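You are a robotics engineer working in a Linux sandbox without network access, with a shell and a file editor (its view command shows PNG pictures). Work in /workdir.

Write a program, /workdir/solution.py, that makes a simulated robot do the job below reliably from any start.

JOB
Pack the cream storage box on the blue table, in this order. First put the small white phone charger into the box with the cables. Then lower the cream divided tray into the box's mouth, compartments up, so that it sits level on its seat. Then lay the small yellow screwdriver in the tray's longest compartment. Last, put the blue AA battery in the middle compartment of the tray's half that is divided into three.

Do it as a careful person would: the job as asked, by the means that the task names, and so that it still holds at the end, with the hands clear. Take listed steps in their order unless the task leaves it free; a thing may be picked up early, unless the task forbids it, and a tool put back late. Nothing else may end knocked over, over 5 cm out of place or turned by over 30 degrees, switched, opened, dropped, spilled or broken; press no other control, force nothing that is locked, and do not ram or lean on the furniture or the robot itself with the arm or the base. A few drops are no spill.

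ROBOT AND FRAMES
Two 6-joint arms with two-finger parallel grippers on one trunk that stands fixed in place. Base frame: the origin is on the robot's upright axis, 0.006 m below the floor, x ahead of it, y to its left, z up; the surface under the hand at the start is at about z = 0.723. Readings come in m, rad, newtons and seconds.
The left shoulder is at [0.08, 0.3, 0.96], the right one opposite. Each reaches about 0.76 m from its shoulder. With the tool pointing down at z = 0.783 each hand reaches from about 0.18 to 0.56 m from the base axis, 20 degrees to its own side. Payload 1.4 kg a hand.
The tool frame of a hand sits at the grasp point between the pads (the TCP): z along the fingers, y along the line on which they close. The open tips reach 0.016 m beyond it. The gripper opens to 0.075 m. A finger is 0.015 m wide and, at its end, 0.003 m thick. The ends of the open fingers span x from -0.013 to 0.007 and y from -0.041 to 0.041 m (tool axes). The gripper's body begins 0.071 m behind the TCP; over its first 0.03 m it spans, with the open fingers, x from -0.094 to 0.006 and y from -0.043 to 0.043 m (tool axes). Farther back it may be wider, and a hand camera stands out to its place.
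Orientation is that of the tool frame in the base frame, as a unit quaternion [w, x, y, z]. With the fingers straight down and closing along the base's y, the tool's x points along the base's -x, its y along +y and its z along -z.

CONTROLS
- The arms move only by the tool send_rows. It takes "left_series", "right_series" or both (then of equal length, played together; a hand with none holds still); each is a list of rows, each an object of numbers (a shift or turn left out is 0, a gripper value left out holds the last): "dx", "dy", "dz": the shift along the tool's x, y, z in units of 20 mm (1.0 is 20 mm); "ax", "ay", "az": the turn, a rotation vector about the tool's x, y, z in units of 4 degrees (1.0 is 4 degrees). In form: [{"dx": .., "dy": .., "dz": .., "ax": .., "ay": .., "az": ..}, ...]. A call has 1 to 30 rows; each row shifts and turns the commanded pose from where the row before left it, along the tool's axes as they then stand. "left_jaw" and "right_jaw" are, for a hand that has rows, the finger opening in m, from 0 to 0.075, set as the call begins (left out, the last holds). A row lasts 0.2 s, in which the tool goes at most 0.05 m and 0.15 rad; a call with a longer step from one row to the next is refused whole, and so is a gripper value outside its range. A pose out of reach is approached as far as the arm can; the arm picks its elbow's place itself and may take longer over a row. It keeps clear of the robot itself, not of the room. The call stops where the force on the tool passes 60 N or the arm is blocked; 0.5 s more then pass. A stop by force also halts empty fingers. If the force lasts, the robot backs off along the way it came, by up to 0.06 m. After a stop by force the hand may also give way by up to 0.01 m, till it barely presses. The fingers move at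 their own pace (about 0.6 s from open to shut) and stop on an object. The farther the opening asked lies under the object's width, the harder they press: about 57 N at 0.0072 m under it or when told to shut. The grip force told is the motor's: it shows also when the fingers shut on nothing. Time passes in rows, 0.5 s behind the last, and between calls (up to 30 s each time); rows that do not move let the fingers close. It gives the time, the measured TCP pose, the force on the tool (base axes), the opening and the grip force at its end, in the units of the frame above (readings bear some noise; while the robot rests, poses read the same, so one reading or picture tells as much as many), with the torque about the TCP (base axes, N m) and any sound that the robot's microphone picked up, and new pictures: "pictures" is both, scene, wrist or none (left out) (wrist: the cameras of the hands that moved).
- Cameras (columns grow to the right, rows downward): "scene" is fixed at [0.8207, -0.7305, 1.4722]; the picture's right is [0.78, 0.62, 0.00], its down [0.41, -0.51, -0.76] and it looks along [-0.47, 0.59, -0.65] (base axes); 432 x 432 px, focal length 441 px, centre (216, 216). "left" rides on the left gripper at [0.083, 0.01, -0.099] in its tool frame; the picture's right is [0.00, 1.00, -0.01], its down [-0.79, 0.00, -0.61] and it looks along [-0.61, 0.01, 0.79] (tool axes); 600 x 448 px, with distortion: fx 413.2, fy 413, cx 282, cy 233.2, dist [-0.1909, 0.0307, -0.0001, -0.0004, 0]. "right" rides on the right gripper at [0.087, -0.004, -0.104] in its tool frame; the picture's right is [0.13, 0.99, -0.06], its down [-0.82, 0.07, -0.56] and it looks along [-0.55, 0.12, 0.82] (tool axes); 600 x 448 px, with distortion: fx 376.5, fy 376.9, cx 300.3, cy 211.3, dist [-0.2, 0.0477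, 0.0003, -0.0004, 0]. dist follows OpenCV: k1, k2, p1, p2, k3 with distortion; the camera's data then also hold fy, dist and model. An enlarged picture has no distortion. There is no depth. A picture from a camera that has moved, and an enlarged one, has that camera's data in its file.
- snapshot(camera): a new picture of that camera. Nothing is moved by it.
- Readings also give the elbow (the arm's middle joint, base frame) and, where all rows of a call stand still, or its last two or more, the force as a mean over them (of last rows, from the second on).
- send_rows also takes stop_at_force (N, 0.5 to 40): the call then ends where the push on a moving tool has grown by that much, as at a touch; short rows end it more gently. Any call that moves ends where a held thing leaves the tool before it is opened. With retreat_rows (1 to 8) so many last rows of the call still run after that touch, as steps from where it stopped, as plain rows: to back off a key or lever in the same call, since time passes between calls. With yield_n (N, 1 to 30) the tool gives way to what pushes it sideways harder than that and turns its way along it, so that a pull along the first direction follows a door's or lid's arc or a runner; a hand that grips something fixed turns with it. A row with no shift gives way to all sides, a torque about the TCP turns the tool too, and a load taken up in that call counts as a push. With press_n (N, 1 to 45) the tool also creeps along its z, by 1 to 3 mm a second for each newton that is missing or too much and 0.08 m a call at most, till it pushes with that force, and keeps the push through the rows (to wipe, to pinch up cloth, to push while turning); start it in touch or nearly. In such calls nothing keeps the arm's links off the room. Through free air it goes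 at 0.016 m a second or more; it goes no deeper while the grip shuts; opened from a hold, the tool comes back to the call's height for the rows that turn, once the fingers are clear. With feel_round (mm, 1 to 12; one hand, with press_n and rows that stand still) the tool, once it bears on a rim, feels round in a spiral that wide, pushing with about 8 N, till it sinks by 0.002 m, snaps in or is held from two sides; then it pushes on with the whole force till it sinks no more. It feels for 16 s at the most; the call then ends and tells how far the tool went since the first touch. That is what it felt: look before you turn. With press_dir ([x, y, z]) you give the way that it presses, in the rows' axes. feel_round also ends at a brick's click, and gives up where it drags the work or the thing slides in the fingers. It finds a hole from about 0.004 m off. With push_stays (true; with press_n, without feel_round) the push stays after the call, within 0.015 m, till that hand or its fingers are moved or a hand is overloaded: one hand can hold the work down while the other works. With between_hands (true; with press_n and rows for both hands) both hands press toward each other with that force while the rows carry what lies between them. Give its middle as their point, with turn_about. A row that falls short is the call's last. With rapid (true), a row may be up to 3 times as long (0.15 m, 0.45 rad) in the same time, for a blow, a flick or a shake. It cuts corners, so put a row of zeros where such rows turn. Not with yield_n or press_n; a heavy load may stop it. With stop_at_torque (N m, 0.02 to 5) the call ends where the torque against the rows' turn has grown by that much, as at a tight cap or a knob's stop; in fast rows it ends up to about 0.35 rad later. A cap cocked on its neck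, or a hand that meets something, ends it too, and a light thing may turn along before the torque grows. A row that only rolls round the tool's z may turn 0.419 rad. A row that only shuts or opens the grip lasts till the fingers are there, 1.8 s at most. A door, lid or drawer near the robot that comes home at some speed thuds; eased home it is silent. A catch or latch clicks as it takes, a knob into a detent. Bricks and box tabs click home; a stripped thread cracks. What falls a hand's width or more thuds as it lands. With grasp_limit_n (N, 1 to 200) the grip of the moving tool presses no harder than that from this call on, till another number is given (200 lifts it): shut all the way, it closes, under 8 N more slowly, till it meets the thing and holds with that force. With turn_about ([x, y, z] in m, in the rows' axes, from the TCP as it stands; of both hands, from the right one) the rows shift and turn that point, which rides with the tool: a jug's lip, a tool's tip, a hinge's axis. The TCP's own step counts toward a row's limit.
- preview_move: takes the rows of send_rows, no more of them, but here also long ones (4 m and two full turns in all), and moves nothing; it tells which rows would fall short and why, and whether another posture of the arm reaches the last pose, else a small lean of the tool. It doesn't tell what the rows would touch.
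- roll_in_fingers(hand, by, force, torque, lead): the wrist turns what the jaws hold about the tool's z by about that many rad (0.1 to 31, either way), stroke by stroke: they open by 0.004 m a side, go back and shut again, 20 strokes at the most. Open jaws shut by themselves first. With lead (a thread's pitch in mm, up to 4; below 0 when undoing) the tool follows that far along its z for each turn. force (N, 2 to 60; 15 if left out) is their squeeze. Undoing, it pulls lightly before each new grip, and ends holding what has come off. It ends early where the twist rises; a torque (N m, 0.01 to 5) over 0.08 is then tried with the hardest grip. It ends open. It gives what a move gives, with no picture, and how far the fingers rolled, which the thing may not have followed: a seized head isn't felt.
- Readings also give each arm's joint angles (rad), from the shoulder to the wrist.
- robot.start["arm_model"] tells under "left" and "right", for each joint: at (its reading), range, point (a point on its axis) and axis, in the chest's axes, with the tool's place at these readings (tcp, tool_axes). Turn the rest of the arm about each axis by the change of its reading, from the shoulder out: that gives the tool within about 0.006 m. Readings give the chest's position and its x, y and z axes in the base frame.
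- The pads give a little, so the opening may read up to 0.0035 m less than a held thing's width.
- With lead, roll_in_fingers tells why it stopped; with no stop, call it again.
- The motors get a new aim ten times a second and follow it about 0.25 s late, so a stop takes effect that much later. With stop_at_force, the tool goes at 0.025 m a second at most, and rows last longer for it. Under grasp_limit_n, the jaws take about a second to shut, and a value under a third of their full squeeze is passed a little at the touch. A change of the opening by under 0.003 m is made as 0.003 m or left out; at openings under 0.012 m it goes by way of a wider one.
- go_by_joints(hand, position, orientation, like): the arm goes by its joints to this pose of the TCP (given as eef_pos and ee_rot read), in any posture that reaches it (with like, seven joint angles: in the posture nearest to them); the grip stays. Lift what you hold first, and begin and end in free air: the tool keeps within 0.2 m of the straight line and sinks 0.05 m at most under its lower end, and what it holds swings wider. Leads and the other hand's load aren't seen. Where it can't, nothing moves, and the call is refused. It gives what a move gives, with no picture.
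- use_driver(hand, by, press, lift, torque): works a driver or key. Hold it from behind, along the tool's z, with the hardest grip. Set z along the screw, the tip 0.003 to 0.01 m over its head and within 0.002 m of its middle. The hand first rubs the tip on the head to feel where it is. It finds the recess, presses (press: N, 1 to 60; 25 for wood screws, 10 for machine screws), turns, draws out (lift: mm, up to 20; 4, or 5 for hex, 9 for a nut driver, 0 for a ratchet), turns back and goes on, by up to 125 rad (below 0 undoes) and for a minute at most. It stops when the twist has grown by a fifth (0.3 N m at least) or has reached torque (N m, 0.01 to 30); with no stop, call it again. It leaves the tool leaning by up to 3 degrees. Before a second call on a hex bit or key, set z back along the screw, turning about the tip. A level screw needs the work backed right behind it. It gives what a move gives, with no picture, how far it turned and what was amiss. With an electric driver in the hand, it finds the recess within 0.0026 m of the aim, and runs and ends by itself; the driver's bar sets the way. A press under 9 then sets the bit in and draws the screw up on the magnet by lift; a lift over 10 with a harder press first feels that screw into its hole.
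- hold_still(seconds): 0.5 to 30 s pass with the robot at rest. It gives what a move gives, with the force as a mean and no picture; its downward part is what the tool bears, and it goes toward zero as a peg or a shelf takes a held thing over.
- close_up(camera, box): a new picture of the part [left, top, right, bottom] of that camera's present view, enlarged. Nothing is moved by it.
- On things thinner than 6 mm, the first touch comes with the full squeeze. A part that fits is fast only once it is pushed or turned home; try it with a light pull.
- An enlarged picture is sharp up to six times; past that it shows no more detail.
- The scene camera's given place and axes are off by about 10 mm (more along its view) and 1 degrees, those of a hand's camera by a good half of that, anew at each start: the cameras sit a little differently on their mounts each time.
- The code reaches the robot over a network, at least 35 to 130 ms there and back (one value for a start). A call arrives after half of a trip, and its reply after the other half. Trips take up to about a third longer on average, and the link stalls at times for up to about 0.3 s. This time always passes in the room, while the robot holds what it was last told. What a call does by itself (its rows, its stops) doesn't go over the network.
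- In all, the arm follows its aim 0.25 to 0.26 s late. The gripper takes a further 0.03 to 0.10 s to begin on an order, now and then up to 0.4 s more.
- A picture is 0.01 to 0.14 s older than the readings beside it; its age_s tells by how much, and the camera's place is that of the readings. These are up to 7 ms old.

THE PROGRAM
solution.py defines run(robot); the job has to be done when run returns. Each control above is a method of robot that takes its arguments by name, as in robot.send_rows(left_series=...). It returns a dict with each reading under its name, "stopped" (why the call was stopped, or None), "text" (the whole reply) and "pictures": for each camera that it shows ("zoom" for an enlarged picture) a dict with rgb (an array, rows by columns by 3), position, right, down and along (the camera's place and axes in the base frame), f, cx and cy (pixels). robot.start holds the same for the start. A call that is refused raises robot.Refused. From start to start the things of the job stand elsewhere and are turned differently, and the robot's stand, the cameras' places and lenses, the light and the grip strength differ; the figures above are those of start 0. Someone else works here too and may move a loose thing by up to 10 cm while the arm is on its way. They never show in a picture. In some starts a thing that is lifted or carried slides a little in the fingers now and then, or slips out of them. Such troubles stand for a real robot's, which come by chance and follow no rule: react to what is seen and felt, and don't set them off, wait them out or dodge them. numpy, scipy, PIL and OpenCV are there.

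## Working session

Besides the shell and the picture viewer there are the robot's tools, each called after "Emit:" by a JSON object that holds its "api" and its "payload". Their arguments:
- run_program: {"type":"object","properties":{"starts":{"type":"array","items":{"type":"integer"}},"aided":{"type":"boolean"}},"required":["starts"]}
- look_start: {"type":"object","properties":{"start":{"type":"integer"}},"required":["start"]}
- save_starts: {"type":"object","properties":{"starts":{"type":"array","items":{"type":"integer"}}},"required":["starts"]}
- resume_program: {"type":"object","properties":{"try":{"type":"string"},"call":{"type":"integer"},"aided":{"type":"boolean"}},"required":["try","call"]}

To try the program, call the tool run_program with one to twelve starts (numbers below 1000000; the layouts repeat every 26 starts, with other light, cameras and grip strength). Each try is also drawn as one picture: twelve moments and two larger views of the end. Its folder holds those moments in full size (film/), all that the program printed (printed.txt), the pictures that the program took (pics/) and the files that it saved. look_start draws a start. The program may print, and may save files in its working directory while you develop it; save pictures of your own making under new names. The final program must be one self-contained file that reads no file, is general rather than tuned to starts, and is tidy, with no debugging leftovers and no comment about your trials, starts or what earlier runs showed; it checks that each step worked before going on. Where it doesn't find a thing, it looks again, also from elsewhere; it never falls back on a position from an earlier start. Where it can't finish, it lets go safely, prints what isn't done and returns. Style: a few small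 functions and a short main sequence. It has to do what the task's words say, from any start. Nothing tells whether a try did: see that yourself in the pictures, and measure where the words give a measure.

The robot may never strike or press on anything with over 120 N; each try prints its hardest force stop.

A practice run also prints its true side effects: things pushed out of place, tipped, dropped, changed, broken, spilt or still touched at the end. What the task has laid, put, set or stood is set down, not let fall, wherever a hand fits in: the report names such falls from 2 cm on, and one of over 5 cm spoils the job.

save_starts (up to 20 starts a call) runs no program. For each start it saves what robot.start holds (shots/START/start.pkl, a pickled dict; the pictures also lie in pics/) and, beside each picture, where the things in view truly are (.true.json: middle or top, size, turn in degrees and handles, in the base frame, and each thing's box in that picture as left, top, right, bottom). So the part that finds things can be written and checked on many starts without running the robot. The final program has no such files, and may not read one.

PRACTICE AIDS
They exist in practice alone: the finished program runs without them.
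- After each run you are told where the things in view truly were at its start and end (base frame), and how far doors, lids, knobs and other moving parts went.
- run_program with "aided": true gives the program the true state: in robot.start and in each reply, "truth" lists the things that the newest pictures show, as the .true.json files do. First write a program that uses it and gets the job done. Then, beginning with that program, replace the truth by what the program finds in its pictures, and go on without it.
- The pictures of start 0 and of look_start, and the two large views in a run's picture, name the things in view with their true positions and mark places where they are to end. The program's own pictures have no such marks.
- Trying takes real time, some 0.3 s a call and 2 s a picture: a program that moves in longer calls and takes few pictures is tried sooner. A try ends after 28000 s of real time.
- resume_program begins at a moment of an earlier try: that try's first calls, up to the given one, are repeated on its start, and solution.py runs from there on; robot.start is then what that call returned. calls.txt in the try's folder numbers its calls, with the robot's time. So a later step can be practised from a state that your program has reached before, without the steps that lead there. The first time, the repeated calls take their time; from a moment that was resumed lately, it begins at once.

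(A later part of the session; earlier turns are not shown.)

```bash
cd /workdir && cat parts/p1_base.py parts/p2_kin.py parts/p3_view.py
```

```text
"""Packs the storage box: charger in, tray on its seat, screwdriver and battery in the tray."""
import functools
import itertools

import cv2
import numpy as np
from numpy.linalg import inv, norm
from scipy import ndimage
from scipy.optimize import least_squares
from scipy.spatial.transform import Rotation

UP = np.array([0.0, 0.0, 1.0])


class Setback(Exception):
    """A step has not gone as planned."""


# ---------------------------------------------------------------- poses (4 x 4 matrices, singly or in stacks)

def pose(position=(0, 0, 0), rotation=np.eye(3)):
    out = np.zeros(np.broadcast_shapes(np.shape(position)[:-1], np.shape(rotation)[:-2]) + (4, 4))
    out[..., :3, :3], out[..., :3, 3], out[..., 3, 3] = rotation, position, 1
    return out


def turn(axis, angle):
    i, j = {"x": (1, 2), "y": (2, 0), "z": (0, 1)}[axis]
    out = pose(np.zeros(np.shape(angle) + (3,)))
    out[..., i, i] = out[..., j, j] = np.cos(angle)
    out[..., j, i], out[..., i, j] = np.sin(angle), -np.sin(angle)
    return out


def vector(*parts):
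    return np.stack(np.broadcast_arrays(*parts), -1).astype(float)


def twist(step):
    return pose(step[:3], Rotation.from_rotvec(step[3:]).as_matrix())


def rotvec(frame):
    return Rotation.from_matrix(frame[..., :3, :3]).as_rotvec()


def steps_between(poses):
    """Shift and rotation vector from each pose to the next, in its own axes."""
    steps = inv(poses[:-1]) @ poses[1:]
    return np.c_[steps[:, :3, 3], rotvec(steps)]


def line(start, end):
    step = steps_between(np.array([start, end]))[0]
    return np.array([start @ twist(share * step) for share in np.linspace(0.1, 1, 10)])


def apart(first, second):
    """Distance and angle between two poses."""
    return norm(steps_between(np.array([first, second])).reshape(2, 3), axis=1)


def apply(frame, points):
    moved = np.asarray(points, float) @ np.swapaxes(frame[..., :3, :3], -1, -2)
    return moved + (frame[..., :3, 3] if np.ndim(points) == 1 else frame[..., None, :3, 3])


def shifted(frame, offset):
    return pose(offset) @ frame


def raised(frame, height):
    return shifted(frame, vector(0, 0, height))


def yaw_of(frame):
    return np.arctan2(frame[..., 1, 0], frame[..., 0, 0])


def tilt_of(frame):
    return np.arccos(np.clip(frame[..., 2, 2], -1, 1))


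def levelled(frame):
    return pose(frame[:3, 3]) @ turn("z", yaw_of(frame))


def wrap(angle, period=2 * np.pi):
    return (angle + period / 2) % period - period / 2


def tool_pose(position, heading, lean=0.0, side=0.0):
    """Fingers down, the camera looking along the heading; lean tips them forward, side to the left."""
    return pose(position) @ turn("z", heading) @ turn("x", side) @ turn("y", np.pi - lean)


def shortfall(value, wanted):
    return np.maximum(wanted - value, 0)


def best_of(cost, low, high, count=2500):
    """Minimises a cost of rows of parameters by sampling ever closer round the best rows."""
    random = np.random.default_rng(0)
    pool = random.uniform(low, high, (count, len(low)))
    for spread in (0.12, 0.08, 0.05, 0.03, 0.015, 0.008):
        elite = pool[np.argsort(cost(*pool.T))[:max(count // 100, 4)]]
        near = np.repeat(elite, 20, axis=0)
        pool = np.r_[elite, np.clip(near + random.normal(0, spread, near.shape) * np.subtract(high, low), low, high)]
    costs = cost(*pool.T)
    return pool[costs.argmin()], costs.min()


# ---------------------------------------------------------------- arm kinematics

UPPER_ARM, FOREARM, FOREARM_BEND, WRIST_LINK, SHOULDER_OFFSET = 0.264, 0.2522, 0.2402, 0.0741, 0.02
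WRIST_IN_TOOL = np.array([-0.0443, 0.0, -0.166])
JOINT_LOW = np.array([-2.4, -1.2, 0.36, -1.515, -1.5, -2.04])
JOINT_HIGH = np.array([2.4, 2.0, 2.8, 1.515, 1.5, 2.04])


def joints_for(root, tool):
    """Swing, shoulder, elbow, wrist pitch, wrist yaw and roll; past full stretch the elbow leaves its range."""
    x, y, z = np.moveaxis(apply(tool, WRIST_IN_TOOL) - root, -1, 0)
    swing = np.arctan2(y, x)
    local = turn("z", -swing) @ tool
    lean, side = np.arctan2(local[..., 0, 2], -local[..., 2, 2]), np.arcsin(np.clip(local[..., 1, 2], -1, 1))
    roll = yaw_of(turn("y", -np.pi) @ turn("x", -side) @ turn("y", lean) @ local)
    out, rise = np.hypot(x, y) - SHOULDER_OFFSET - WRIST_LINK * np.sin(lean), z + WRIST_LINK * np.cos(lean)
    cosine = (out ** 2 + rise ** 2 - UPPER_ARM ** 2 - FOREARM ** 2) / (2 * UPPER_ARM * FOREARM)
    bend = np.arccos(np.clip(cosine, -1, 1)) - 2 * shortfall(1, cosine)
    shoulder = np.arctan2(out, rise) - np.arctan2(FOREARM * np.sin(bend), UPPER_ARM + FOREARM * np.cos(bend))
    elbow = bend + FOREARM_BEND
    return vector(swing, shoulder, elbow, np.pi - lean - shoulder - elbow, side, roll)


def chain_for(root, joints):
    """The tool pose for these joints, and the places of the forearm's middle and the two wrist motors."""
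    swing, shoulder, elbow, pitch, side, roll = np.moveaxis(joints, -1, 0)
    upper = pose(root) @ turn("z", swing) @ pose([SHOULDER_OFFSET, 0, 0]) @ turn("y", shoulder)
    fore = upper @ pose(UPPER_ARM * UP) @ turn("y", elbow - FOREARM_BEND) @ pose(FOREARM * UP)
    wrist = fore @ turn("y", pitch + FOREARM_BEND) @ pose(WRIST_LINK * UP)
    places = np.stack([apply(fore, -FOREARM / 2 * UP), fore[..., :3, 3], apply(wrist, [-0.06, 0, 0])], -2)
    return wrist @ turn("x", -side) @ turn("z", roll) @ pose(-WRIST_IN_TOOL), places


def within_limits(joints):
    """The nearest joints that the arm can take; an overstretched arm keeps its direction."""
    excess = shortfall(joints[..., 2:3], JOINT_LOW[2])
    return np.clip(joints + excess * [0, -0.49, 1, -0.51, 0, 0], JOINT_LOW, JOINT_HIGH)


def strain(joints):
    """A cost that is small near a joint's limit and large past it."""
    slack = np.minimum(joints - JOINT_LOW, JOINT_HIGH - joints) * [1, 1, 0.3, 1, 1, 1]
    return (60 * shortfall(slack, 0.13) ** 2 + 200 * shortfall(slack, 0.01)).sum(-1)


# ---------------------------------------------------------------- cameras

class View:
    """A picture with its camera; frame takes camera coordinates to the base frame."""

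    def __init__(self, picture):
        axes = np.column_stack([picture["right"], picture["down"], picture["along"]])
        self.frame = pose(picture["position"], Rotation.from_matrix(axes).as_matrix())
        self.rgb = np.asarray(picture["rgb"], np.float32)
        self.focal = np.array([picture["f"], picture.get("fy", picture["f"])])
        self.centre = np.array([picture["cx"], picture["cy"]]) - 0.5
        self.k1, self.k2 = picture.get("dist", (0, 0))[:2]
        self.usable = np.ones(self.rgb.shape[:2], np.float32)
        self.tone = np.sqrt(cv2.GaussianBlur(self.rgb.min(-1), (0, 0), 0.7) + 10) / 4.5

    @property
    def eye(self):
        return self.frame[:3, 3]

    def project(self, points):
        local = apply(inv(self.frame), points)
        flat = local[..., :2] / np.maximum(local[..., 2:], 1e-3)
        r2 = np.minimum((flat ** 2).sum(-1, keepdims=True), 2.0)
        return flat * (1 + self.k1 * r2 + self.k2 * r2 ** 2) * self.focal + self.centre

    def rays(self, pixels):
        flat = bent = (np.asarray(pixels, float) - self.centre) / self.focal
        for _ in range(12):
            r2 = (flat ** 2).sum(-1, keepdims=True)
            flat = bent / (1 + self.k1 * r2 + self.k2 * r2 ** 2)
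        return np.concatenate([flat, np.ones_like(flat[..., :1])], -1) @ self.frame[:3, :3].T

    def on_level(self, pixels, height):
        rays = self.rays(pixels)
        return self.eye + rays * (height - self.eye[2]) / rays[..., 2:]

    def hide(self, frame, balls):
        """Marks as unusable what lies behind the hull of these balls (rows of x, y, z and radius in a frame)."""
        points = apply(frame, np.concatenate([balls[:, :3] + balls[:, 3:] * way for way in np.r_[np.eye(3), -np.eye(3)]]))
        ahead = points[apply(inv(self.frame), points)[:, 2] > 0.02]
        if len(ahead) > 2:
            hull = cv2.convexHull(np.int32(self.project(ahead)))
            cv2.polylines(cv2.fillConvexPoly(self.usable, hull, 0), [hull], True, 0, 9)


def sample(image, pixels):
    pixels = np.clip(pixels, -1e4, 1e4).astype(np.float32)
    return cv2.remap(image, pixels if pixels.ndim == 3 else pixels[None], None, cv2.INTER_LINEAR)


def level_grid(frame, half_x, half_y, step):
    """Points of a frame's xy plane; columns run along x, rows along y."""
    x, y = np.meshgrid(np.arange(-half_x, half_x, step), np.arange(-half_y, half_y, step))
    return apply(frame, np.dstack([x, y, np.zeros_like(x)]))



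def mount_error(view, tool, opening, brightest):
    """How far, in tool axes, a hand's camera is from its stated place, judged by where it sees the dark fingertips."""
    tips, found = np.array([[0.005, side * (opening / 2 + 0.0018), 0.0155] for side in (-1, 1)]), []
    for tip, root in zip(view.project(apply(tool, tips)), view.project(apply(tool, tips * [0, 1.1, -1.5]))):
        near = cv2.circle(np.zeros(brightest.shape, np.uint8), np.int32(tip), 45, 1, -1) > 0
        dark = ndimage.binary_opening(brightest < np.percentile(brightest[near], [2, 60]).mean(), np.ones((3, 3)))
        labels = ndimage.label(dark)[0]
        label = labels[dark][norm(np.argwhere(dark)[:, ::-1] - root, axis=1).argmin()]
        pixels = np.r_[np.argwhere((labels == label) & near)[:, ::-1], [root]]
        reach = pixels @ (tip - root) / norm(tip - root)
        found.append(pixels[reach > reach.max() - 5].mean(0))
    fit = least_squares(lambda error: (view.project(apply(tool, tips - error)) - found).ravel(), np.zeros(3))
    return fit.x, norm(fit.fun)
```

```bash
cd /workdir && cat parts/p6_arm.py parts/p7_look.py
```

```text
# ---------------------------------------------------------------- arms

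WIDE_OPEN, HOVER = 0.075, 0.06
MOST_LEAD = np.array([0.009, 0.009, 0.018, 0.05, 0.05, 0.05])


class Arm:
    """One arm. Its poses are where the tool truly is: the motors' reading turned by the bend that its camera shows."""

    def __init__(self, robot, name, room):
        self.robot, self.name, self.room = robot, name, room
        self.root = np.r_[robot.start["arm_model"][name]["point"][0][:2], robot.start["chest position"][2]]
        self.bend, self.squint, self.mount, self.tilts = np.zeros(3), np.zeros(3), np.zeros(3), []
        self.other, self.view, self.bound_for = None, None, []
        self.load, self.grip, self.taken_at, self.lost_at = NOTHING, None, None, []
        self.backdrops = [View(robot.start["pictures"][name]).rgb.max(-1)]
        self.read(robot.start)
        self.command, self.jaw = self.reading, WIDE_OPEN

    def read(self, reply):
        rotation = Rotation.from_quat(np.roll(reply[self.name + "_ee_rot"], -1)).as_matrix()
        self.reading = pose(reply[self.name + "_eef_pos"], rotation)
        self.opening, self.push = reply[self.name + "_opening"], reply[self.name + "_force"][2]

    def swing(self, tool):
        return turn("z", joints_for(self.root, tool)[..., 0])

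    def bent(self, tool, sense=1):
        swing = self.swing(tool)
        return pose(tool[..., :3, 3], (swing @ twist(np.r_[0, 0, 0, sense * self.bend]) @ inv(swing) @ tool)[..., :3, :3])

    @property
    def at(self):
        return self.bent(self.reading)

    @property
    def aim(self):
        return self.bent(self.command)

    @property
    def load_at(self):
        return self.at @ inv(self.grip)

    @property
    def pressing(self):
        """Over 1 where the hand is held up by more than the joints' friction can explain."""
        return max((self.at - self.aim)[2, 3] / 0.015, self.push / 8)

    def joints(self, tool):
        return joints_for(self.root, self.bent(tool, -1))

    def level_by(self, frame):
        """Refines the arm's bend and the camera's squint from the frame just seen of something that is level."""
        effect = np.c_[self.swing(self.at)[:2, :3], self.at[:2, :3]]
        self.tilts.append(np.c_[effect, effect @ np.r_[self.bend, self.squint] + np.cross(frame[:3, 2], UP)[:2]])
        rows = np.vstack(self.tilts + [np.diag([0.1] * 3 + [0.4] * 3 + [0])])
        self.bend, self.squint = np.linalg.lstsq(rows[:, :6], rows[:, 6], rcond=None)[0].reshape(2, 3)
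        note("level", np.degrees(self.bend), np.degrees(self.squint), self.mount * 1000)  #D

    def limbs(self, tool):
        """Centres of large balls that cover the forearm, the wrist and the hand."""
        places = chain_for(self.root, within_limits(self.joints(tool)))[1]
        return np.concatenate([places, apply(tool, ROUGH_HAND)], -2)

    def crowding(self, tool, opening, load, margin, headroom):
        """A cost of having the fingers or their load within margin of anything, or within headroom of the table."""
        reached, places = chain_for(self.root, within_limits(self.joints(tool)))
        tool, fine = self.bent(reached), np.r_[fingers(opening), load]
        points = np.concatenate([apply(tool, np.r_[fine, HAND][:, :3]), places], -2)
        radii = np.r_[fine[:, 3], HAND[:, 3] + 0.006, [LIMB_RADIUS] * 3]
        others = self.other.limbs(np.array([self.other.at] + self.other.bound_for)).reshape(-1, 3)
        between = norm(self.limbs(tool)[..., None, :] - others, axis=-1).min(-1) - 2 * LIMB_RADIUS
        lacks = (shortfall(self.room.distance(points) - radii, margin), shortfall(between, 0.04),
                 shortfall(points[..., 2] - radii - self.room.table, headroom))
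        return sum((lack ** 2).sum(-1) for lack in lacks) / 0.003 ** 2

    def effort(self, tool, opening, load=NOTHING):
        """A cost of coming down to a pose."""
        heights = np.arange(HOVER, max(self.room.box[2, 3] - tool[..., 2, 3].min(), HOVER) + 0.01, 0.035)
        way = np.array([tool, raised(tool, 0.03)] + [self.room.above(tool, height) for height in heights])
        return [1, 0, 0.3] @ strain(self.joints(way[:3])) + self.crowding(way, opening, load, 0.007, 0).max(0)

    def follow(self, route, pace):
        """Goes along a chain of poses, as far as the joints allow, at most pace metres a row."""
        joints = np.r_[[joints_for(self.root, self.command)], within_limits(self.joints(route))]
        steps = steps_between(chain_for(self.root, joints)[0])
        run = np.r_[0, np.cumsum(np.maximum(norm(steps[:, :3], axis=1), norm(steps[:, 3:], axis=1) / 3) + 1e-9)]
        share = np.linspace(0, 1, int(1.5 * run[-1] / pace) + 2)
        marks = share ** 2 * (3 - 2 * share) * run[-1]
        poses = chain_for(self.root, np.column_stack([np.interp(marks, run, angles) for angles in joints.T]))[0]
        for first in range(0, len(poses) - 1, 30):
            self.send(poses[first:first + 31])

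    def send(self, poses, **options):
        rows = [dict(zip(("dx", "dy", "dz", "ax", "ay", "az"), step.tolist()))
                for step in steps_between(poses) / np.repeat([0.02, np.radians(4)], 3)]
        reply = self.robot.send_rows(**{self.name + "_series": rows, self.name + "_jaw": self.jaw}, **options)
        self.read(reply)
        trouble = reply["stopped"] or ("out of reach" in reply["text"] and "out of reach")
        self.command = self.reading if trouble else poses[-1]
        note("move", self.name, len(rows), self.at, self.aim, self.opening, reply)  #D
        if len(self.load) and self.opening < 0.0005:
            self.load, self.lost_at = NOTHING, [self.load_at[:2, 3]]
            raise Setback("it slipped out of the fingers")
        if trouble:
            raise Setback(f"the {self.name} arm was stopped: {trouble}")
        return reply

    def move(self, target, pace=0.02):
        self.follow(line(self.aim, target), pace)

    def steer(self, target):
        """Moves so that the tool itself gets to the target, though it trails its command."""
        lead = np.clip(np.r_[(self.aim - self.at)[:3, 3], rotvec(inv(self.at) @ self.aim)], -MOST_LEAD, MOST_LEAD)
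        self.move(shifted(target, lead[:3]) @ twist(np.r_[0, 0, 0, lead[3:]]), 0.014)

    def travel(self, target):
        """Goes up, across and down, as high as it takes to pass everything."""
        self.bound_for = []
        if all(apart(self.aim, target) < [0.025, 0.2]):
            return self.move(target)
        joints = np.linspace(self.joints(self.aim), within_limits(self.joints(target)), 16)
        across = self.bent(chain_for(self.root, joints)[0])
        levels = np.arange(0.65, 1.25, 0.015)
        routes = raised(across, shortfall(across[:, 2, 3], levels[:, None]))
        route = routes[(self.crowding(routes, self.opening, self.load, 0.03, 0.05).max(1) + 30 * levels).argmin()]
        self.follow(np.r_[line(self.aim, route[0]), route, line(route[-1], target)], 0.035 if len(self.load) else 0.045)

    def lower(self, target, before, beyond):
        """Feels its way down from before above the target to beyond below it; tells whether it was held up."""
        self.steer(raised(target, min(before, (self.at - target)[2, 3])))
        light_touch = self.aim
        for _ in range(25):
            height = (self.at - target)[2, 3]
            if height < 0.002 - beyond:
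                return False
            self.steer(raised(target, max(height - 0.006, -beyond)))
            stuck = (self.at - target)[2, 3] > height - 0.0015
            light_touch = light_touch if stuck else raised(self.aim, -0.002)
            if self.pressing > (1 if stuck else 1.4):
                self.move(light_touch)
                return True
        raise Setback(f"the {self.name} hand does not get down")

    def set_jaw(self, opening):
        self.jaw = float(opening)
        self.send(np.array([self.command] * 5))

    def grasp(self, grip, balls, widths):
        """Shuts the fingers on a thing that is made of balls; grip is the tool's pose in the thing's frame."""
        self.set_jaw(0)
        if not widths[0] < self.opening < widths[1]:
            raise Setback("the fingers missed it")
        self.load, self.grip, self.taken_at, self.lost_at = held(balls, grip), grip, self.at, []

    def let_go(self):
        self.load = NOTHING
        if not self.jaw:
            self.set_jaw(max(self.opening + 0.011, 0.02))
        self.move(self.room.above(self.at, HOVER))
        self.jaw = WIDE_OPEN

    def look(self, correction=np.eye(4)):
        """A picture from the hand's camera, with both arms and the load marked as unusable."""
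        reply = self.send(np.array([self.command] * 2), pictures="wrist")
        view = self.view = View(reply["pictures"][self.name])
        if len(self.backdrops) < 4 and self.opening > WIDE_OPEN - 0.001:
            self.backdrops.append(view.rgb.max(-1))
            error, misfit = mount_error(view, self.reading, self.opening, cv2.blur(np.max(self.backdrops, 0), (3, 3)))
            if misfit < 8 and norm(error) < 0.025:
                self.mount = error
        squint = pose(FINGERTIP * UP) @ twist(np.r_[0, 0, 0, self.squint]) @ pose(-FINGERTIP * UP)
        view.frame = self.at @ squint @ pose(self.mount) @ inv(self.reading) @ view.frame
        for outer in np.split(fingers(self.opening), 2):
            view.hide(self.at, np.r_[outer, outer * [1, 0, 1, 1] + [0, np.sign(outer[0, 1]) * self.opening / 2, 0, 0]])
        view.hide(self.at, FINGER_RAIL)
        view.hide(self.at, self.load)
        view.frame = correction @ view.frame
        view.hide(self.other.at, np.r_[fingers(self.other.opening), HAND])
        note("look", self.name, view, self.at, self.mount, self.bend, reply.get("truth"))  #D
        return view


# ---------------------------------------------------------------- looking for things

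CAMERA, SIGHT = np.array([0.085, 0, -0.1]), np.array([-0.45, 0, 0.893])
SLANTS = [(0.15, 0, -1), (0.6, 0.4, -1), (0.6, -0.4, -1)]
TABLE_SPOTS = [(0.45, -0.33), (0.66, -0.33), (0.33, -0.17), (0.37, -0.52)]
BOX_SPOTS, TRAY_SPOTS = [(0.5, -0.07), (0.5, -0.25), (0.5, 0.1)], [(0.5, 0.3), (0.4, 0.45), (0.6, 0.2), (0.4, 0.15)]
HALF_TURN, YAWS = turn("z", np.pi), np.radians(np.arange(0, 360, 6))


def look_at(arm, point, distance, slant=SLANTS[0], headings=(-2.2, 2.2)):
    """Takes the hand's camera to where it sees a point from about that distance and direction."""
    def tool_for(heading, lean, side, reach):
        return tool_pose(point, heading, lean, side) @ pose(-CAMERA - np.multiply.outer(reach, SIGHT))

    def cost(*values):
        tool = tool_for(*values)
        astray = norm(tool[..., :3, :3] @ SIGHT - slant / norm(slant), axis=-1)
        detour = norm(arm.joints(tool) - arm.joints(arm.aim), axis=-1)
        return (strain(arm.joints(tool)) + arm.crowding(tool, arm.opening, arm.load, 0.035, 0.07)
                + (astray / 0.35) ** 2 + ((values[3] - distance) / 0.04) ** 2 + 0.3 * detour ** 2)

    arm.travel(tool_for(*best_of(cost, [headings[0], -0.6, -0.8, 0.22], [headings[1], 1.0, 0.8, 0.6], 1200)[0]))
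    return arm.look()


def guesses_in(view, model, planes, extent, yaws):
    """The most promising guesses (frame, scale) in some planes, each given with a scale."""
    found = [guess for plane, scale in planes for guess in search_edges(view, model, plane, extent, scale, yaws)]
    return [guess[1:] for guess in sorted(found, key=lambda guess: -guess[0])[:10]]


def best_fit(view, model, guesses):
    """Of the fits that start from guesses (frame, scale), the one that explains most edges, with its scale."""
    def best(starts):
        fits = [fit_edges(view, model, frame, scale) + (scale,) for frame, scale in starts]
        return max(fits, key=lambda fit: (fit[1] - 0.45) * fit[2])

    rough, _, _, scale = best((frame @ flip, scale) for frame, scale in guesses for flip in (np.eye(4), HALF_TURN))
    nudges = [pose(0.008 * way) for way in np.r_[np.eye(3), -np.eye(3), [np.zeros(3)]]]
    return best((rough @ flip @ nudge, scale) for nudge in nudges for flip in (np.eye(4), HALF_TURN))


def sight(view, model, guess, scale):
    """The frame of the box or tray near a guess, or None if the picture does not show it well."""
    rises, tilts = (-0.02, 0, 0.02), [(0, 0), (0.18, 0), (-0.18, 0), (0, 0.18), (0, -0.18)]
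    near = [(guess @ twist([0, 0, rise, *tilt, 0]), scale) for rise in rises for tilt in tilts]
    far = [(pose(guess[:3, 3] + rise * UP), scale) for rise in rises]
    frame, match, seen, _ = best_fit(view, model, [(guess, scale)] + guesses_in(view, model, far, 0.15, YAWS)
                                     + guesses_in(view, model, near, 0.05, np.radians([-8, -4, 0, 4, 8])))
    if model is BOX_EDGES and apart(guess, frame)[1] > np.pi / 2:
        frame = frame @ HALF_TURN
    note("sight", "box" if model is BOX_EDGES else "tray", frame, match, seen, scale, guess, len(model))  #D
    return frame if match > 0.7 and seen > 0.25 else None


def locate(arm, model, guesses, from_here=True):
    """Finds the box or tray again near one of the guesses, looking from several sides if need be."""
    views = ((look_at(arm, guess[:3, 3], 0.33 + 0.04 * k, slant), guess)
             for k, slant in enumerate(SLANTS) for guess in guesses)
    for view, guess in itertools.chain([(arm.look(), guesses[0])] if from_here else [], views):
        frame = sight(view, model, guess, arm.room.scale)
        if frame is not None:
            return frame
    raise Setback(f"the {'box' if model is BOX_EDGES else 'tray'} is not in sight")


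def discover(arm, model, height, spots):
    """Finds the box or tray and its scale. Its rim is level, which also tells how the arm is bent."""
    for slant, spot in itertools.product(SLANTS, spots):
        point, scales = np.r_[spot, height], []
        for distance, side in ((0.42, -1), (0.34, -1), (0.34, 1), (0.38, -1), (0.38, 1)):
            view = look_at(arm, point, distance, slant, sorted([0.9 * side, 2.2 * side]))
            planes = [(pose(np.r_[point[:2], height * scale]), scale) for scale in np.arange(SMALLEST, LARGEST, 0.02)]
            frame, match, seen, tried = best_fit(view, model, guesses_in(view, model, planes, 0.22, YAWS))
            note("sight", "box" if model is BOX_EDGES else "tray", frame, match, seen, tried, pose(point))  #D
            if match < 0.75 or tilt_of(frame) > 0.2:
                break
            point = frame[:3, 3]
            if seen > 0.55:
                arm.level_by(frame)
                scales.append(view.eye[2] / (height + apply(inv(frame), view.eye)[2] / tried))
                point = view.eye + (point - view.eye) * scales[-1] / tried
            if len(scales) == 3:
                return pose(point) @ turn("z", yaw_of(frame)), np.mean(scales[1:])
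    raise Setback(f"the {'box' if model is BOX_EDGES else 'tray'} is not in sight")


def within(frame, point, half_x, half_y):
    return bool((np.abs(apply(inv(frame), point)[:2]) < [half_x, half_y]).all())


def spot_thing(view, room, thing, centre, worst):
    """The frame of a small thing that the picture shows on the table round a centre, or where it belongs, or None."""
    s, last = room.scale, room.places.get(thing, np.full((4, 4), np.nan))
    on_table = find_thing(view, thing, np.r_[centre[:2], room.table], 0.3, yaw_of(last), True)
    found = [(misfit - 0.7 * within(last, frame[:3, 3], 0.03, 0.03), frame) for misfit, frame in on_table
             if not within(room.box, frame[:3, 3], 0.11 * s, 0.075 * s)]
    if thing in room.places:
        floor = room.box[:3, 3] + (CABLES if thing is CHARGER else FLANGE + TRAY_FLOOR) * s * UP
        found += [(misfit - 3, frame) for misfit, frame in find_thing(view, thing, floor, 0.16, yaw_of(last), False)
                  if within(room.box, frame[:3, 3], 0.11 * s, 0.08 * s)]
    note("thing", thing.name, sorted(found, key=lambda candidate: candidate[0])[:3])  #D
    return min(found + [(worst, None)], key=lambda candidate: candidate[0])[1]


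def seek(arm, thing, from_here=False):
    """Finds a small thing: where it was last, else anywhere on this arm's side of the table, or in the box."""
    room = arm.room
    spots = [room.places[thing][:3, 3]] if thing in room.places else []
    spots += [np.r_[spot, room.table] for spot in arm.lost_at + TABLE_SPOTS] + [room.box[:3, 3]]
    views = ((look_at(arm, spot, 0.33, slant), spot, worst) for slant, worst in zip(SLANTS, (2.9, 3.5)) for spot in spots)
    for view, spot, worst in itertools.chain([(arm.look(), spots[0], 2.9)] if from_here else [], views):
        frames = {each: spot_thing(view, room, each, spot, worst)
                  for each in (CHARGER, SCREWDRIVER, BATTERY) if each is thing or each not in room.places}
        room.places.update({each: frame for each, frame in frames.items() if frame is not None})
        if frames[thing] is not None:
            return frames[thing]
    raise Setback(f"the {thing.name} is not in sight")


def approach(arm, frame, plan, find, height=HOVER):
    """Hovers over the pose planned for a thing, until a fresh look shows that the thing has stayed put."""
    target = plan(frame)
    arm.travel(arm.room.above(target, height))
    for _ in range(5):
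        seen = find(frame)
        moved = apart(frame, seen)
        target, frame = plan(seen) if any(moved > [0.025, 0.25]) else seen @ inv(frame) @ target, seen
        arm.travel(arm.room.above(target, height))
        if all(moved < [0.012, 0.12]):
            return target, frame
    raise Setback("it does not stay in one place")
```

```bash
cd /workdir && cat parts/p8_job.py
```

```text
# ---------------------------------------------------------------- handling the small things

SPREAD = 0.026
HOLLOWS = [(0.025, 0.02), (-0.025, -0.02), (0.025, -0.02), (-0.025, 0.02), (0, 0)]
LONG_COMPARTMENT, MIDDLE_COMPARTMENT = (0.033, -0.039, 0.078, 0.04), (0.008, 0.039, 0.049, 0.04)


def plan_pick(arm, thing, grip, frame):
    """The best tool pose for taking a thing with this grip, fingertips on the floor, and its cost."""
    most_roll = np.arcsin((thing.height - 0.004) / (thing.width + 0.01))
    roll, skew = np.mgrid[-most_roll:most_roll:15j, -0.7:0.7:11j].reshape(2, -1)
    tools = frame @ turn("z", skew) @ turn("x", roll) @ grip
    tools = raised(tools, frame[2, 3] - thing.height / 2 - lowest(tools, fingers(thing.width + SPREAD)))
    costs = arm.effort(tools, thing.width + SPREAD) + (roll / 0.25) ** 2 + (roll / 0.2) ** 4 + (skew / 0.2) ** 2
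    return tools[costs.argmin()], costs.min()


def plan_place(arm, thing, grip, spot, leeway):
    """The best tool pose for laying a thing down within leeway of a spot on a floor, and its cost."""
    load = held(thing.balls, grip)

    def tool_for(x, y, rise, yaw, pitch, roll):
        lying = spot @ pose(vector(x, y, 0)) @ turn("z", yaw) @ turn("y", pitch) @ turn("x", roll)
        tool = lying @ pose([-thing.middle, 0, 0]) @ grip
        return raised(tool, spot[2, 3] + rise - lowest(tool, np.r_[fingers(thing.width), load]))

    def cost(x, y, rise, yaw, pitch, roll):
        return (arm.effort(tool_for(x, y, rise, yaw, pitch, roll), thing.width + 0.01, load)
                + (x ** 2 + y ** 2 + 4 * rise ** 2) * 4 / leeway ** 2 + (pitch / 0.12) ** 2 + (roll / 0.4) ** 2)

    values, least = best_of(cost, [-leeway, -leeway, 0, -3.6, -0.35, -0.8], [leeway, leeway, leeway * 0.7, 3.6, 0.35, 0.8], 1500)
    note("place", thing.name, values, least)  #D
    return tool_for(*values), least


def plan_grasp(arm, thing, frame, spot, leeway):
    """The tool pose for taking a thing so that it can also be laid down at the spot."""
    grips = [tool_pose([0, 0, 0], heading, lean) @ pose([0, 0, thing.height / 2 - FINGERTIP])
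             for heading in (0, np.pi) for lean in np.radians([-12, 0, 12, 25, 38])]
    options = sorted(((grip,) + plan_pick(arm, thing, grip, frame) for grip in grips), key=lambda option: option[2])
    best, least = None, 150
    for grip, tool, cost in options:
        cost += 12 * (1 + grip[2, 2])
        if cost < least:
            cost += plan_place(arm, thing, grip, spot, leeway)[1]
        if cost < least:
            best, least = tool, cost
    note("grasp", thing.name, best, least)  #D
    if best is None:
        arm.room.berth = max(arm.room.berth - 0.005, -0.004)
        raise Setback(f"the {thing.name} is out of reach")
    return best


def grip_on(arm, thing, frame, floor, on_table):
    """The grip that the fingers will have on a thing, now that they stand on its floor."""
    place = arm.view.on_level(arm.view.project(frame[:3, 3]), floor + thing.height / 2)
    if apply(arm.at, CAMERA)[2] > floor + 0.05:
        found = find_thing(arm.look(), thing, np.r_[place[:2], floor], 0.08, yaw_of(frame), on_table)
        note("thing", thing.name, found[:3])  #D
        place = next((seen[:3, 3] for misfit, seen in found if misfit < 4), place)
    grip = inv(pose(place, frame[:3, :3])) @ arm.at
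    grip = turn("z", -wrap(yaw_of(grip @ turn("z", np.pi / 2)) + np.pi / 2, np.pi)) @ grip
    along, across, _ = apply(grip, [0, 0, FINGERTIP - thing.height / 2])
    note("between", along, across)  #D
    if abs(along) > 0.3 * thing.length or abs(across) > SPREAD / 2:
        raise Setback(f"the {thing.name} is not between the fingers")
    return shifted(grip, [0, -across, 0])


def pick_up(arm, thing, frame, spot, leeway):
    """Sets the fingertips down on both sides of a thing, checks that it is between them, and lifts it."""
    room, arm.jaw = arm.room, thing.width + SPREAD
    target, frame = approach(arm, frame, lambda seen: plan_grasp(arm, thing, seen, spot, leeway),
                             lambda _: seek(arm, thing, from_here=True))
    arm.lower(target, 0.028, 0.02)
    floor, on_table = lowest(arm.at, fingers(arm.jaw)), frame[2, 3] < room.table + 0.03
    note("touch", floor, room.table)  #D
    if floor > frame[2, 3] - thing.height / 2 + 0.017:
        room.berth += 0.006
        raise Setback("the hand landed on something")
    room.table = floor if on_table else room.table
    grip = grip_on(arm, thing, frame, floor, on_table)
    arm.jaw = thing.width + 0.005
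    arm.move(raised(arm.aim, -SPREAD / 2 * abs(arm.at[2, 1])), 0.004)
    arm.grasp(grip, thing.balls, (0.55 * thing.width, 1.3 * thing.width))
    arm.move(room.above(arm.at, HOVER))


def charger_top(arm):
    """How far the held charger reaches above the underside of the seated tray."""
    heights = apply(inv(arm.room.box) @ arm.at, arm.load[:, :3])[:, 2] + arm.load[:, 3]
    return heights.max() - (FLANGE - TRAY_HEIGHT) * arm.room.scale


def feel_for_hollow(arm, cables):
    """Lowers the held charger here and there among the cables, until it rests well under the tray's seat."""
    def rests_at(target):
        arm.move(raised(arm.at, shortfall(arm.at[2, 3], target[2, 3] + 0.08)))
        arm.travel(raised(target, 0.08))
        touched = arm.lower(target, 0.04, 0.035)
        note("probe", target, touched, charger_top(arm))  #D
        return charger_top(arm) if touched else 0

    plans = [plan_place(arm, CHARGER, arm.grip, cables @ pose([x, y, 0]), 0.03) for x, y in HOLLOWS]
    targets, tops = [target for target, cost in plans if cost < min(cost for _, cost in plans) + 8], []
    for target in targets:
        tops.append(rests_at(target))
        if tops[-1] < -0.012:
            return
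    rests_at(targets[np.argmin(tops)])


def stow_charger(arm):
    """Tells whether the charger lies in the box; if it does not, lays it there."""
    room = arm.room
    cables = pose(CABLES * room.scale * UP)

    def find_box(guess):
        room.box = levelled(locate(arm, BOX_EDGES, [guess]))
        return room.box

    def plan(box):
        return plan_place(arm, CHARGER, arm.grip, box @ cables, 0.03)[0]

    if not len(arm.load):
        frame = seek(arm, CHARGER)
        if frame[2, 3] > room.table + 0.04:
            return True
        pick_up(arm, CHARGER, frame, room.box @ cables, 0.04)
    approach(arm, room.box, plan, find_box, 0.13)
    feel_for_hollow(arm, room.box @ cables)
    room.places[CHARGER] = arm.load_at
    arm.let_go()
    return False


def lay_in_tray(arm, thing, compartment):
    """Tells whether the thing lies in its compartment; if it does not, lays it there."""
    room, s = arm.room, arm.room.scale
    x, y, half_x, half_y = np.multiply(compartment, s)
    floor = pose([x, y, TRAY_FLOOR * s])

    def find_tray(guess):
        room.tray = levelled(locate(arm, SEATED_EDGES, [guess]))
        room.box = raised(room.tray, -FLANGE * s)
        return room.tray

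    def plan(tray):
        return plan_place(arm, thing, arm.grip, tray @ floor, 0.02)[0]

    if not len(arm.load):
        frame = seek(arm, thing)
        if within(room.tray @ floor, frame[:3, 3], half_x, half_y):
            return True
        pick_up(arm, thing, frame, room.tray @ floor, 0.02)
    arm.lower(approach(arm, room.tray, plan, find_tray, 0.085)[0], 0.04, 0.016)
    room.places[thing] = arm.load_at
    arm.let_go()
    return False


# ---------------------------------------------------------------- handling the tray

WALL_SPREAD = 0.034
TRAY_HULL = np.r_[TRAY_RIM[::4, :3], TRAY_RIM[::4, :3] * 0.86 - TRAY_HEIGHT * UP]
WATCH_SLANTS = [(0.35, 0.55, -0.75), (0.1, 0.65, -0.75), (0.5, 0.35, -0.75)]


def seats(room):
    return room.box @ pose([0, 0, FLANGE * room.scale]) @ np.array([np.eye(4), HALF_TURN])


def plan_tray_grasp(arm, tray):
    """The tool pose for taking the tray by its handle or an inner wall so that it can also be seated."""
    s = arm.room.scale
    walls = [(0.01, 0, 0), (-0.07, 0, 0), (0.078, 0, 0),
             (CROSS_WALL, 0.04, np.pi / 2), (CROSS_WALL, -0.04, np.pi / 2), (HALF_WALL, 0.04, np.pi / 2)]
    grips = np.array([pose([x * s, y * s, TRAY_FLOOR * s + 0.022]) @ turn("z", way) @ tool_pose([along, 0, 0], heading, lean)
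                      for x, y, way in walls for along in np.linspace(-0.014, 0.014, 5) for heading in (0, np.pi)
                      for lean in np.radians(np.arange(-15, 46, 5))])
    reserve = 0.04 * (arm.room.box[:3, 3] - arm.root) + HOVER * UP
    seating = np.min([arm.effort(seat @ grips, WALL_SPREAD) + 0.2 * strain(arm.joints(shifted(seat @ grips, reserve)))
                      for seat in seats(arm.room)], axis=0)
    across = inv(grips)[:, 1, 3]
    imbalance = (norm(grips[:, :2, 3], axis=1) ** 2 - 0.6 * across ** 2) / 0.025 ** 2
    costs = arm.effort(tray @ grips, WALL_SPREAD) + seating + imbalance + 12 * (1 + grips[:, 2, 2])
    note("grasp", "tray", grips[costs.argmin()], costs.min())  #D
    return tray @ grips[costs.argmin()]


def take_tray(arm):
    room = arm.room

    def find_tray(*guesses):
        room.tray = locate(arm, TRAY_EDGES, guesses, from_here=len(guesses) == 1)
        return levelled(room.tray) if tilt_of(room.tray) < 0.06 else room.tray

    fallen = [pose(np.r_[spot, room.table + TRAY_HEIGHT]) for spot in arm.lost_at + TRAY_SPOTS]
    target, tray = approach(arm, find_tray(room.tray, *fallen, room.box), functools.partial(plan_tray_grasp, arm), find_tray)
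    arm.jaw = WALL_SPREAD
    if arm.lower(target, 0.04, 0) and (arm.at - target)[2, 3] > 0.008:
        raise Setback("the fingers landed on the tray")
    seen = sight(arm.look(), TRAY_EDGES, tray, room.scale)
    if seen is not None and any(apart(tray, seen) > [0.012, 0.2]):
        raise Setback("the tray has moved")
    arm.grasp(inv(tray) @ arm.at, vector(*TRAY_HULL.T * room.scale, 0.03), (0.0005, 0.014))


def watch_box(watcher):
    """Takes a hand to a place from which to watch the box; gives the correction that makes its pictures true to it."""
    room = watcher.room
    look_at(watcher, room.box[:3, 3] + 0.06 * UP, 0.38, WATCH_SLANTS[room.setbacks % len(WATCH_SLANTS)])
    seen = locate(watcher, BOX_EDGES, [room.box])
    room.box = raised(levelled(seen), room.table + BOX_HEIGHT * room.scale - seen[2, 3])
    return room.box @ inv(seen)


def offsets(tray, goal):
    """How far each point of the tray's hull is from where the goal frame has it."""
    return np.abs(apply(inv(goal) @ tray, TRAY_HULL) - TRAY_HULL)


def line_up(arm, look, goal, wanted):
    """Steers the held tray toward a goal until it is seen as near as wanted; tells how near it was last."""
    astray = np.inf
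    for _ in range(4):
        arm.steer(goal @ arm.grip)
        tray = sight(look(), TRAY_EDGES, arm.load_at, arm.room.scale)
        if tray is None:
            break
        arm.grip, astray = inv(tray) @ arm.at, (offsets(tray, goal) * [1, 1, 0.5]).max()
        seat = raised(goal, seats(arm.room)[0, 2, 3] - goal[2, 3])  #D
        note("lined", goal[2, 3] - seat[2, 3], inv(seat) @ tray, astray)  #D
        if astray < wanted or arm.pressing > 1:
            break
    return astray


def seat_tray(arm, watcher):
    """Lowers the tray into the box while the other hand's camera watches; tells whether it then lies on the rim."""
    room = arm.room
    if not len(arm.load):
        park(watcher)
        take_tray(arm)
    if within(room.box, arm.load_at[:3, 3], 0.15, 0.12):
        park(arm)
    flip = arm.effort(seats(room) @ arm.grip, WALL_SPREAD).argmin()
    arm.bound_for = [raised(seats(room)[flip] @ arm.grip, height) for height in (0, 0.11)]
    look = functools.partial(watcher.look, watch_box(watcher))
    seat = seats(room)[flip]
    arm.travel(raised(seat @ arm.grip, 0.11))
    for height, wanted in ((0.1, 0.04), (0.075, 0.015), (0.058, 0.005), (0.046, 0.003)):
        if line_up(arm, look, raised(seat, height), wanted) > 5 * wanted:
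            raise Setback("the tray does not line up with the box")
    line_up(arm, look, raised(seat, 0.018), 0.005)
    if offsets(arm.load_at, seat).max() > 0.03:
        raise Setback("the tray is caught on the rim")
    arm.lower(seat @ arm.grip, 0.015, 0.015)
    room.tray = seat
    arm.let_go()
    park(arm)
    tray = sight(look(), TRAY_WALLS, seat, room.scale)
    if tray is None:
        return False
    room.tray = tray
    gaps = (apply(inv(seat) @ tray, TRAY_HULL) - TRAY_HULL)[:, 2]  #D
    note("seated", inv(seat) @ tray, gaps.min(), gaps.max())  #D
    return offsets(tray, seat)[:, 2].max() < 0.006


# ---------------------------------------------------------------- the job

def park(arm):
    side = np.sign(arm.root[1])
    arm.travel(tool_pose([0.27, 0.42 * side, 1.08], 0.35 * side, 0.27))


def survey(left, right):
    room = left.room
    box, box_scale = discover(right, BOX_EDGES, TABLE_HEIGHT + BOX_HEIGHT, BOX_SPOTS)
    room.box, room.scale, room.table = box, box_scale, TABLE_HEIGHT * box_scale
    room.tray, _ = discover(left, TRAY_EDGES, TABLE_HEIGHT + TRAY_HEIGHT, TRAY_SPOTS)
    park(left)
    note("survey", room.box, room.tray, room.scale, _)  #D
    return True


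def retire(arm):
    """Puts back whatever the hand still holds, and takes the hand away."""
    if len(arm.load):
        arm.travel(arm.room.above(arm.taken_at, HOVER))
        arm.lower(arm.taken_at, 0.03, 0.01)
        arm.let_go()
    park(arm)
    return True


def persist(step, arms):
    """Repeats a step, a few times at most, until it reports that it is done."""
    for _ in range(7):
        try:
            for arm in arms:
                if not len(arm.load) and arm.jaw < WIDE_OPEN:
                    arm.let_go()
            if step():
                return True
        except Setback as setback:
            arms[0].room.setbacks += 1
            print("Setback:", setback)
            note("setback", str(setback))  #D
    return False


def run(robot):
    room = Room()
    left, right = Arm(robot, "left", room), Arm(robot, "right", room)
    left.other, right.other = right, left
    steps = [("find the box and the tray", lambda: survey(left, right)),
             ("put the charger into the box", lambda: stow_charger(right)),
             ("seat the tray", lambda: seat_tray(left, right)),
             ("lay the screwdriver in the tray", lambda: lay_in_tray(right, SCREWDRIVER, LONG_COMPARTMENT)),
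             ("put the battery in the tray", lambda: lay_in_tray(right, BATTERY, MIDDLE_COMPARTMENT))]
    while steps and persist(steps[0][1], (left, right)):
        steps.pop(0)
    for arm in (left, right):
        persist(lambda: retire(arm), [arm])
    print("Not done: " + "; ".join(name for name, _ in steps) if steps else "The box is packed.")
```

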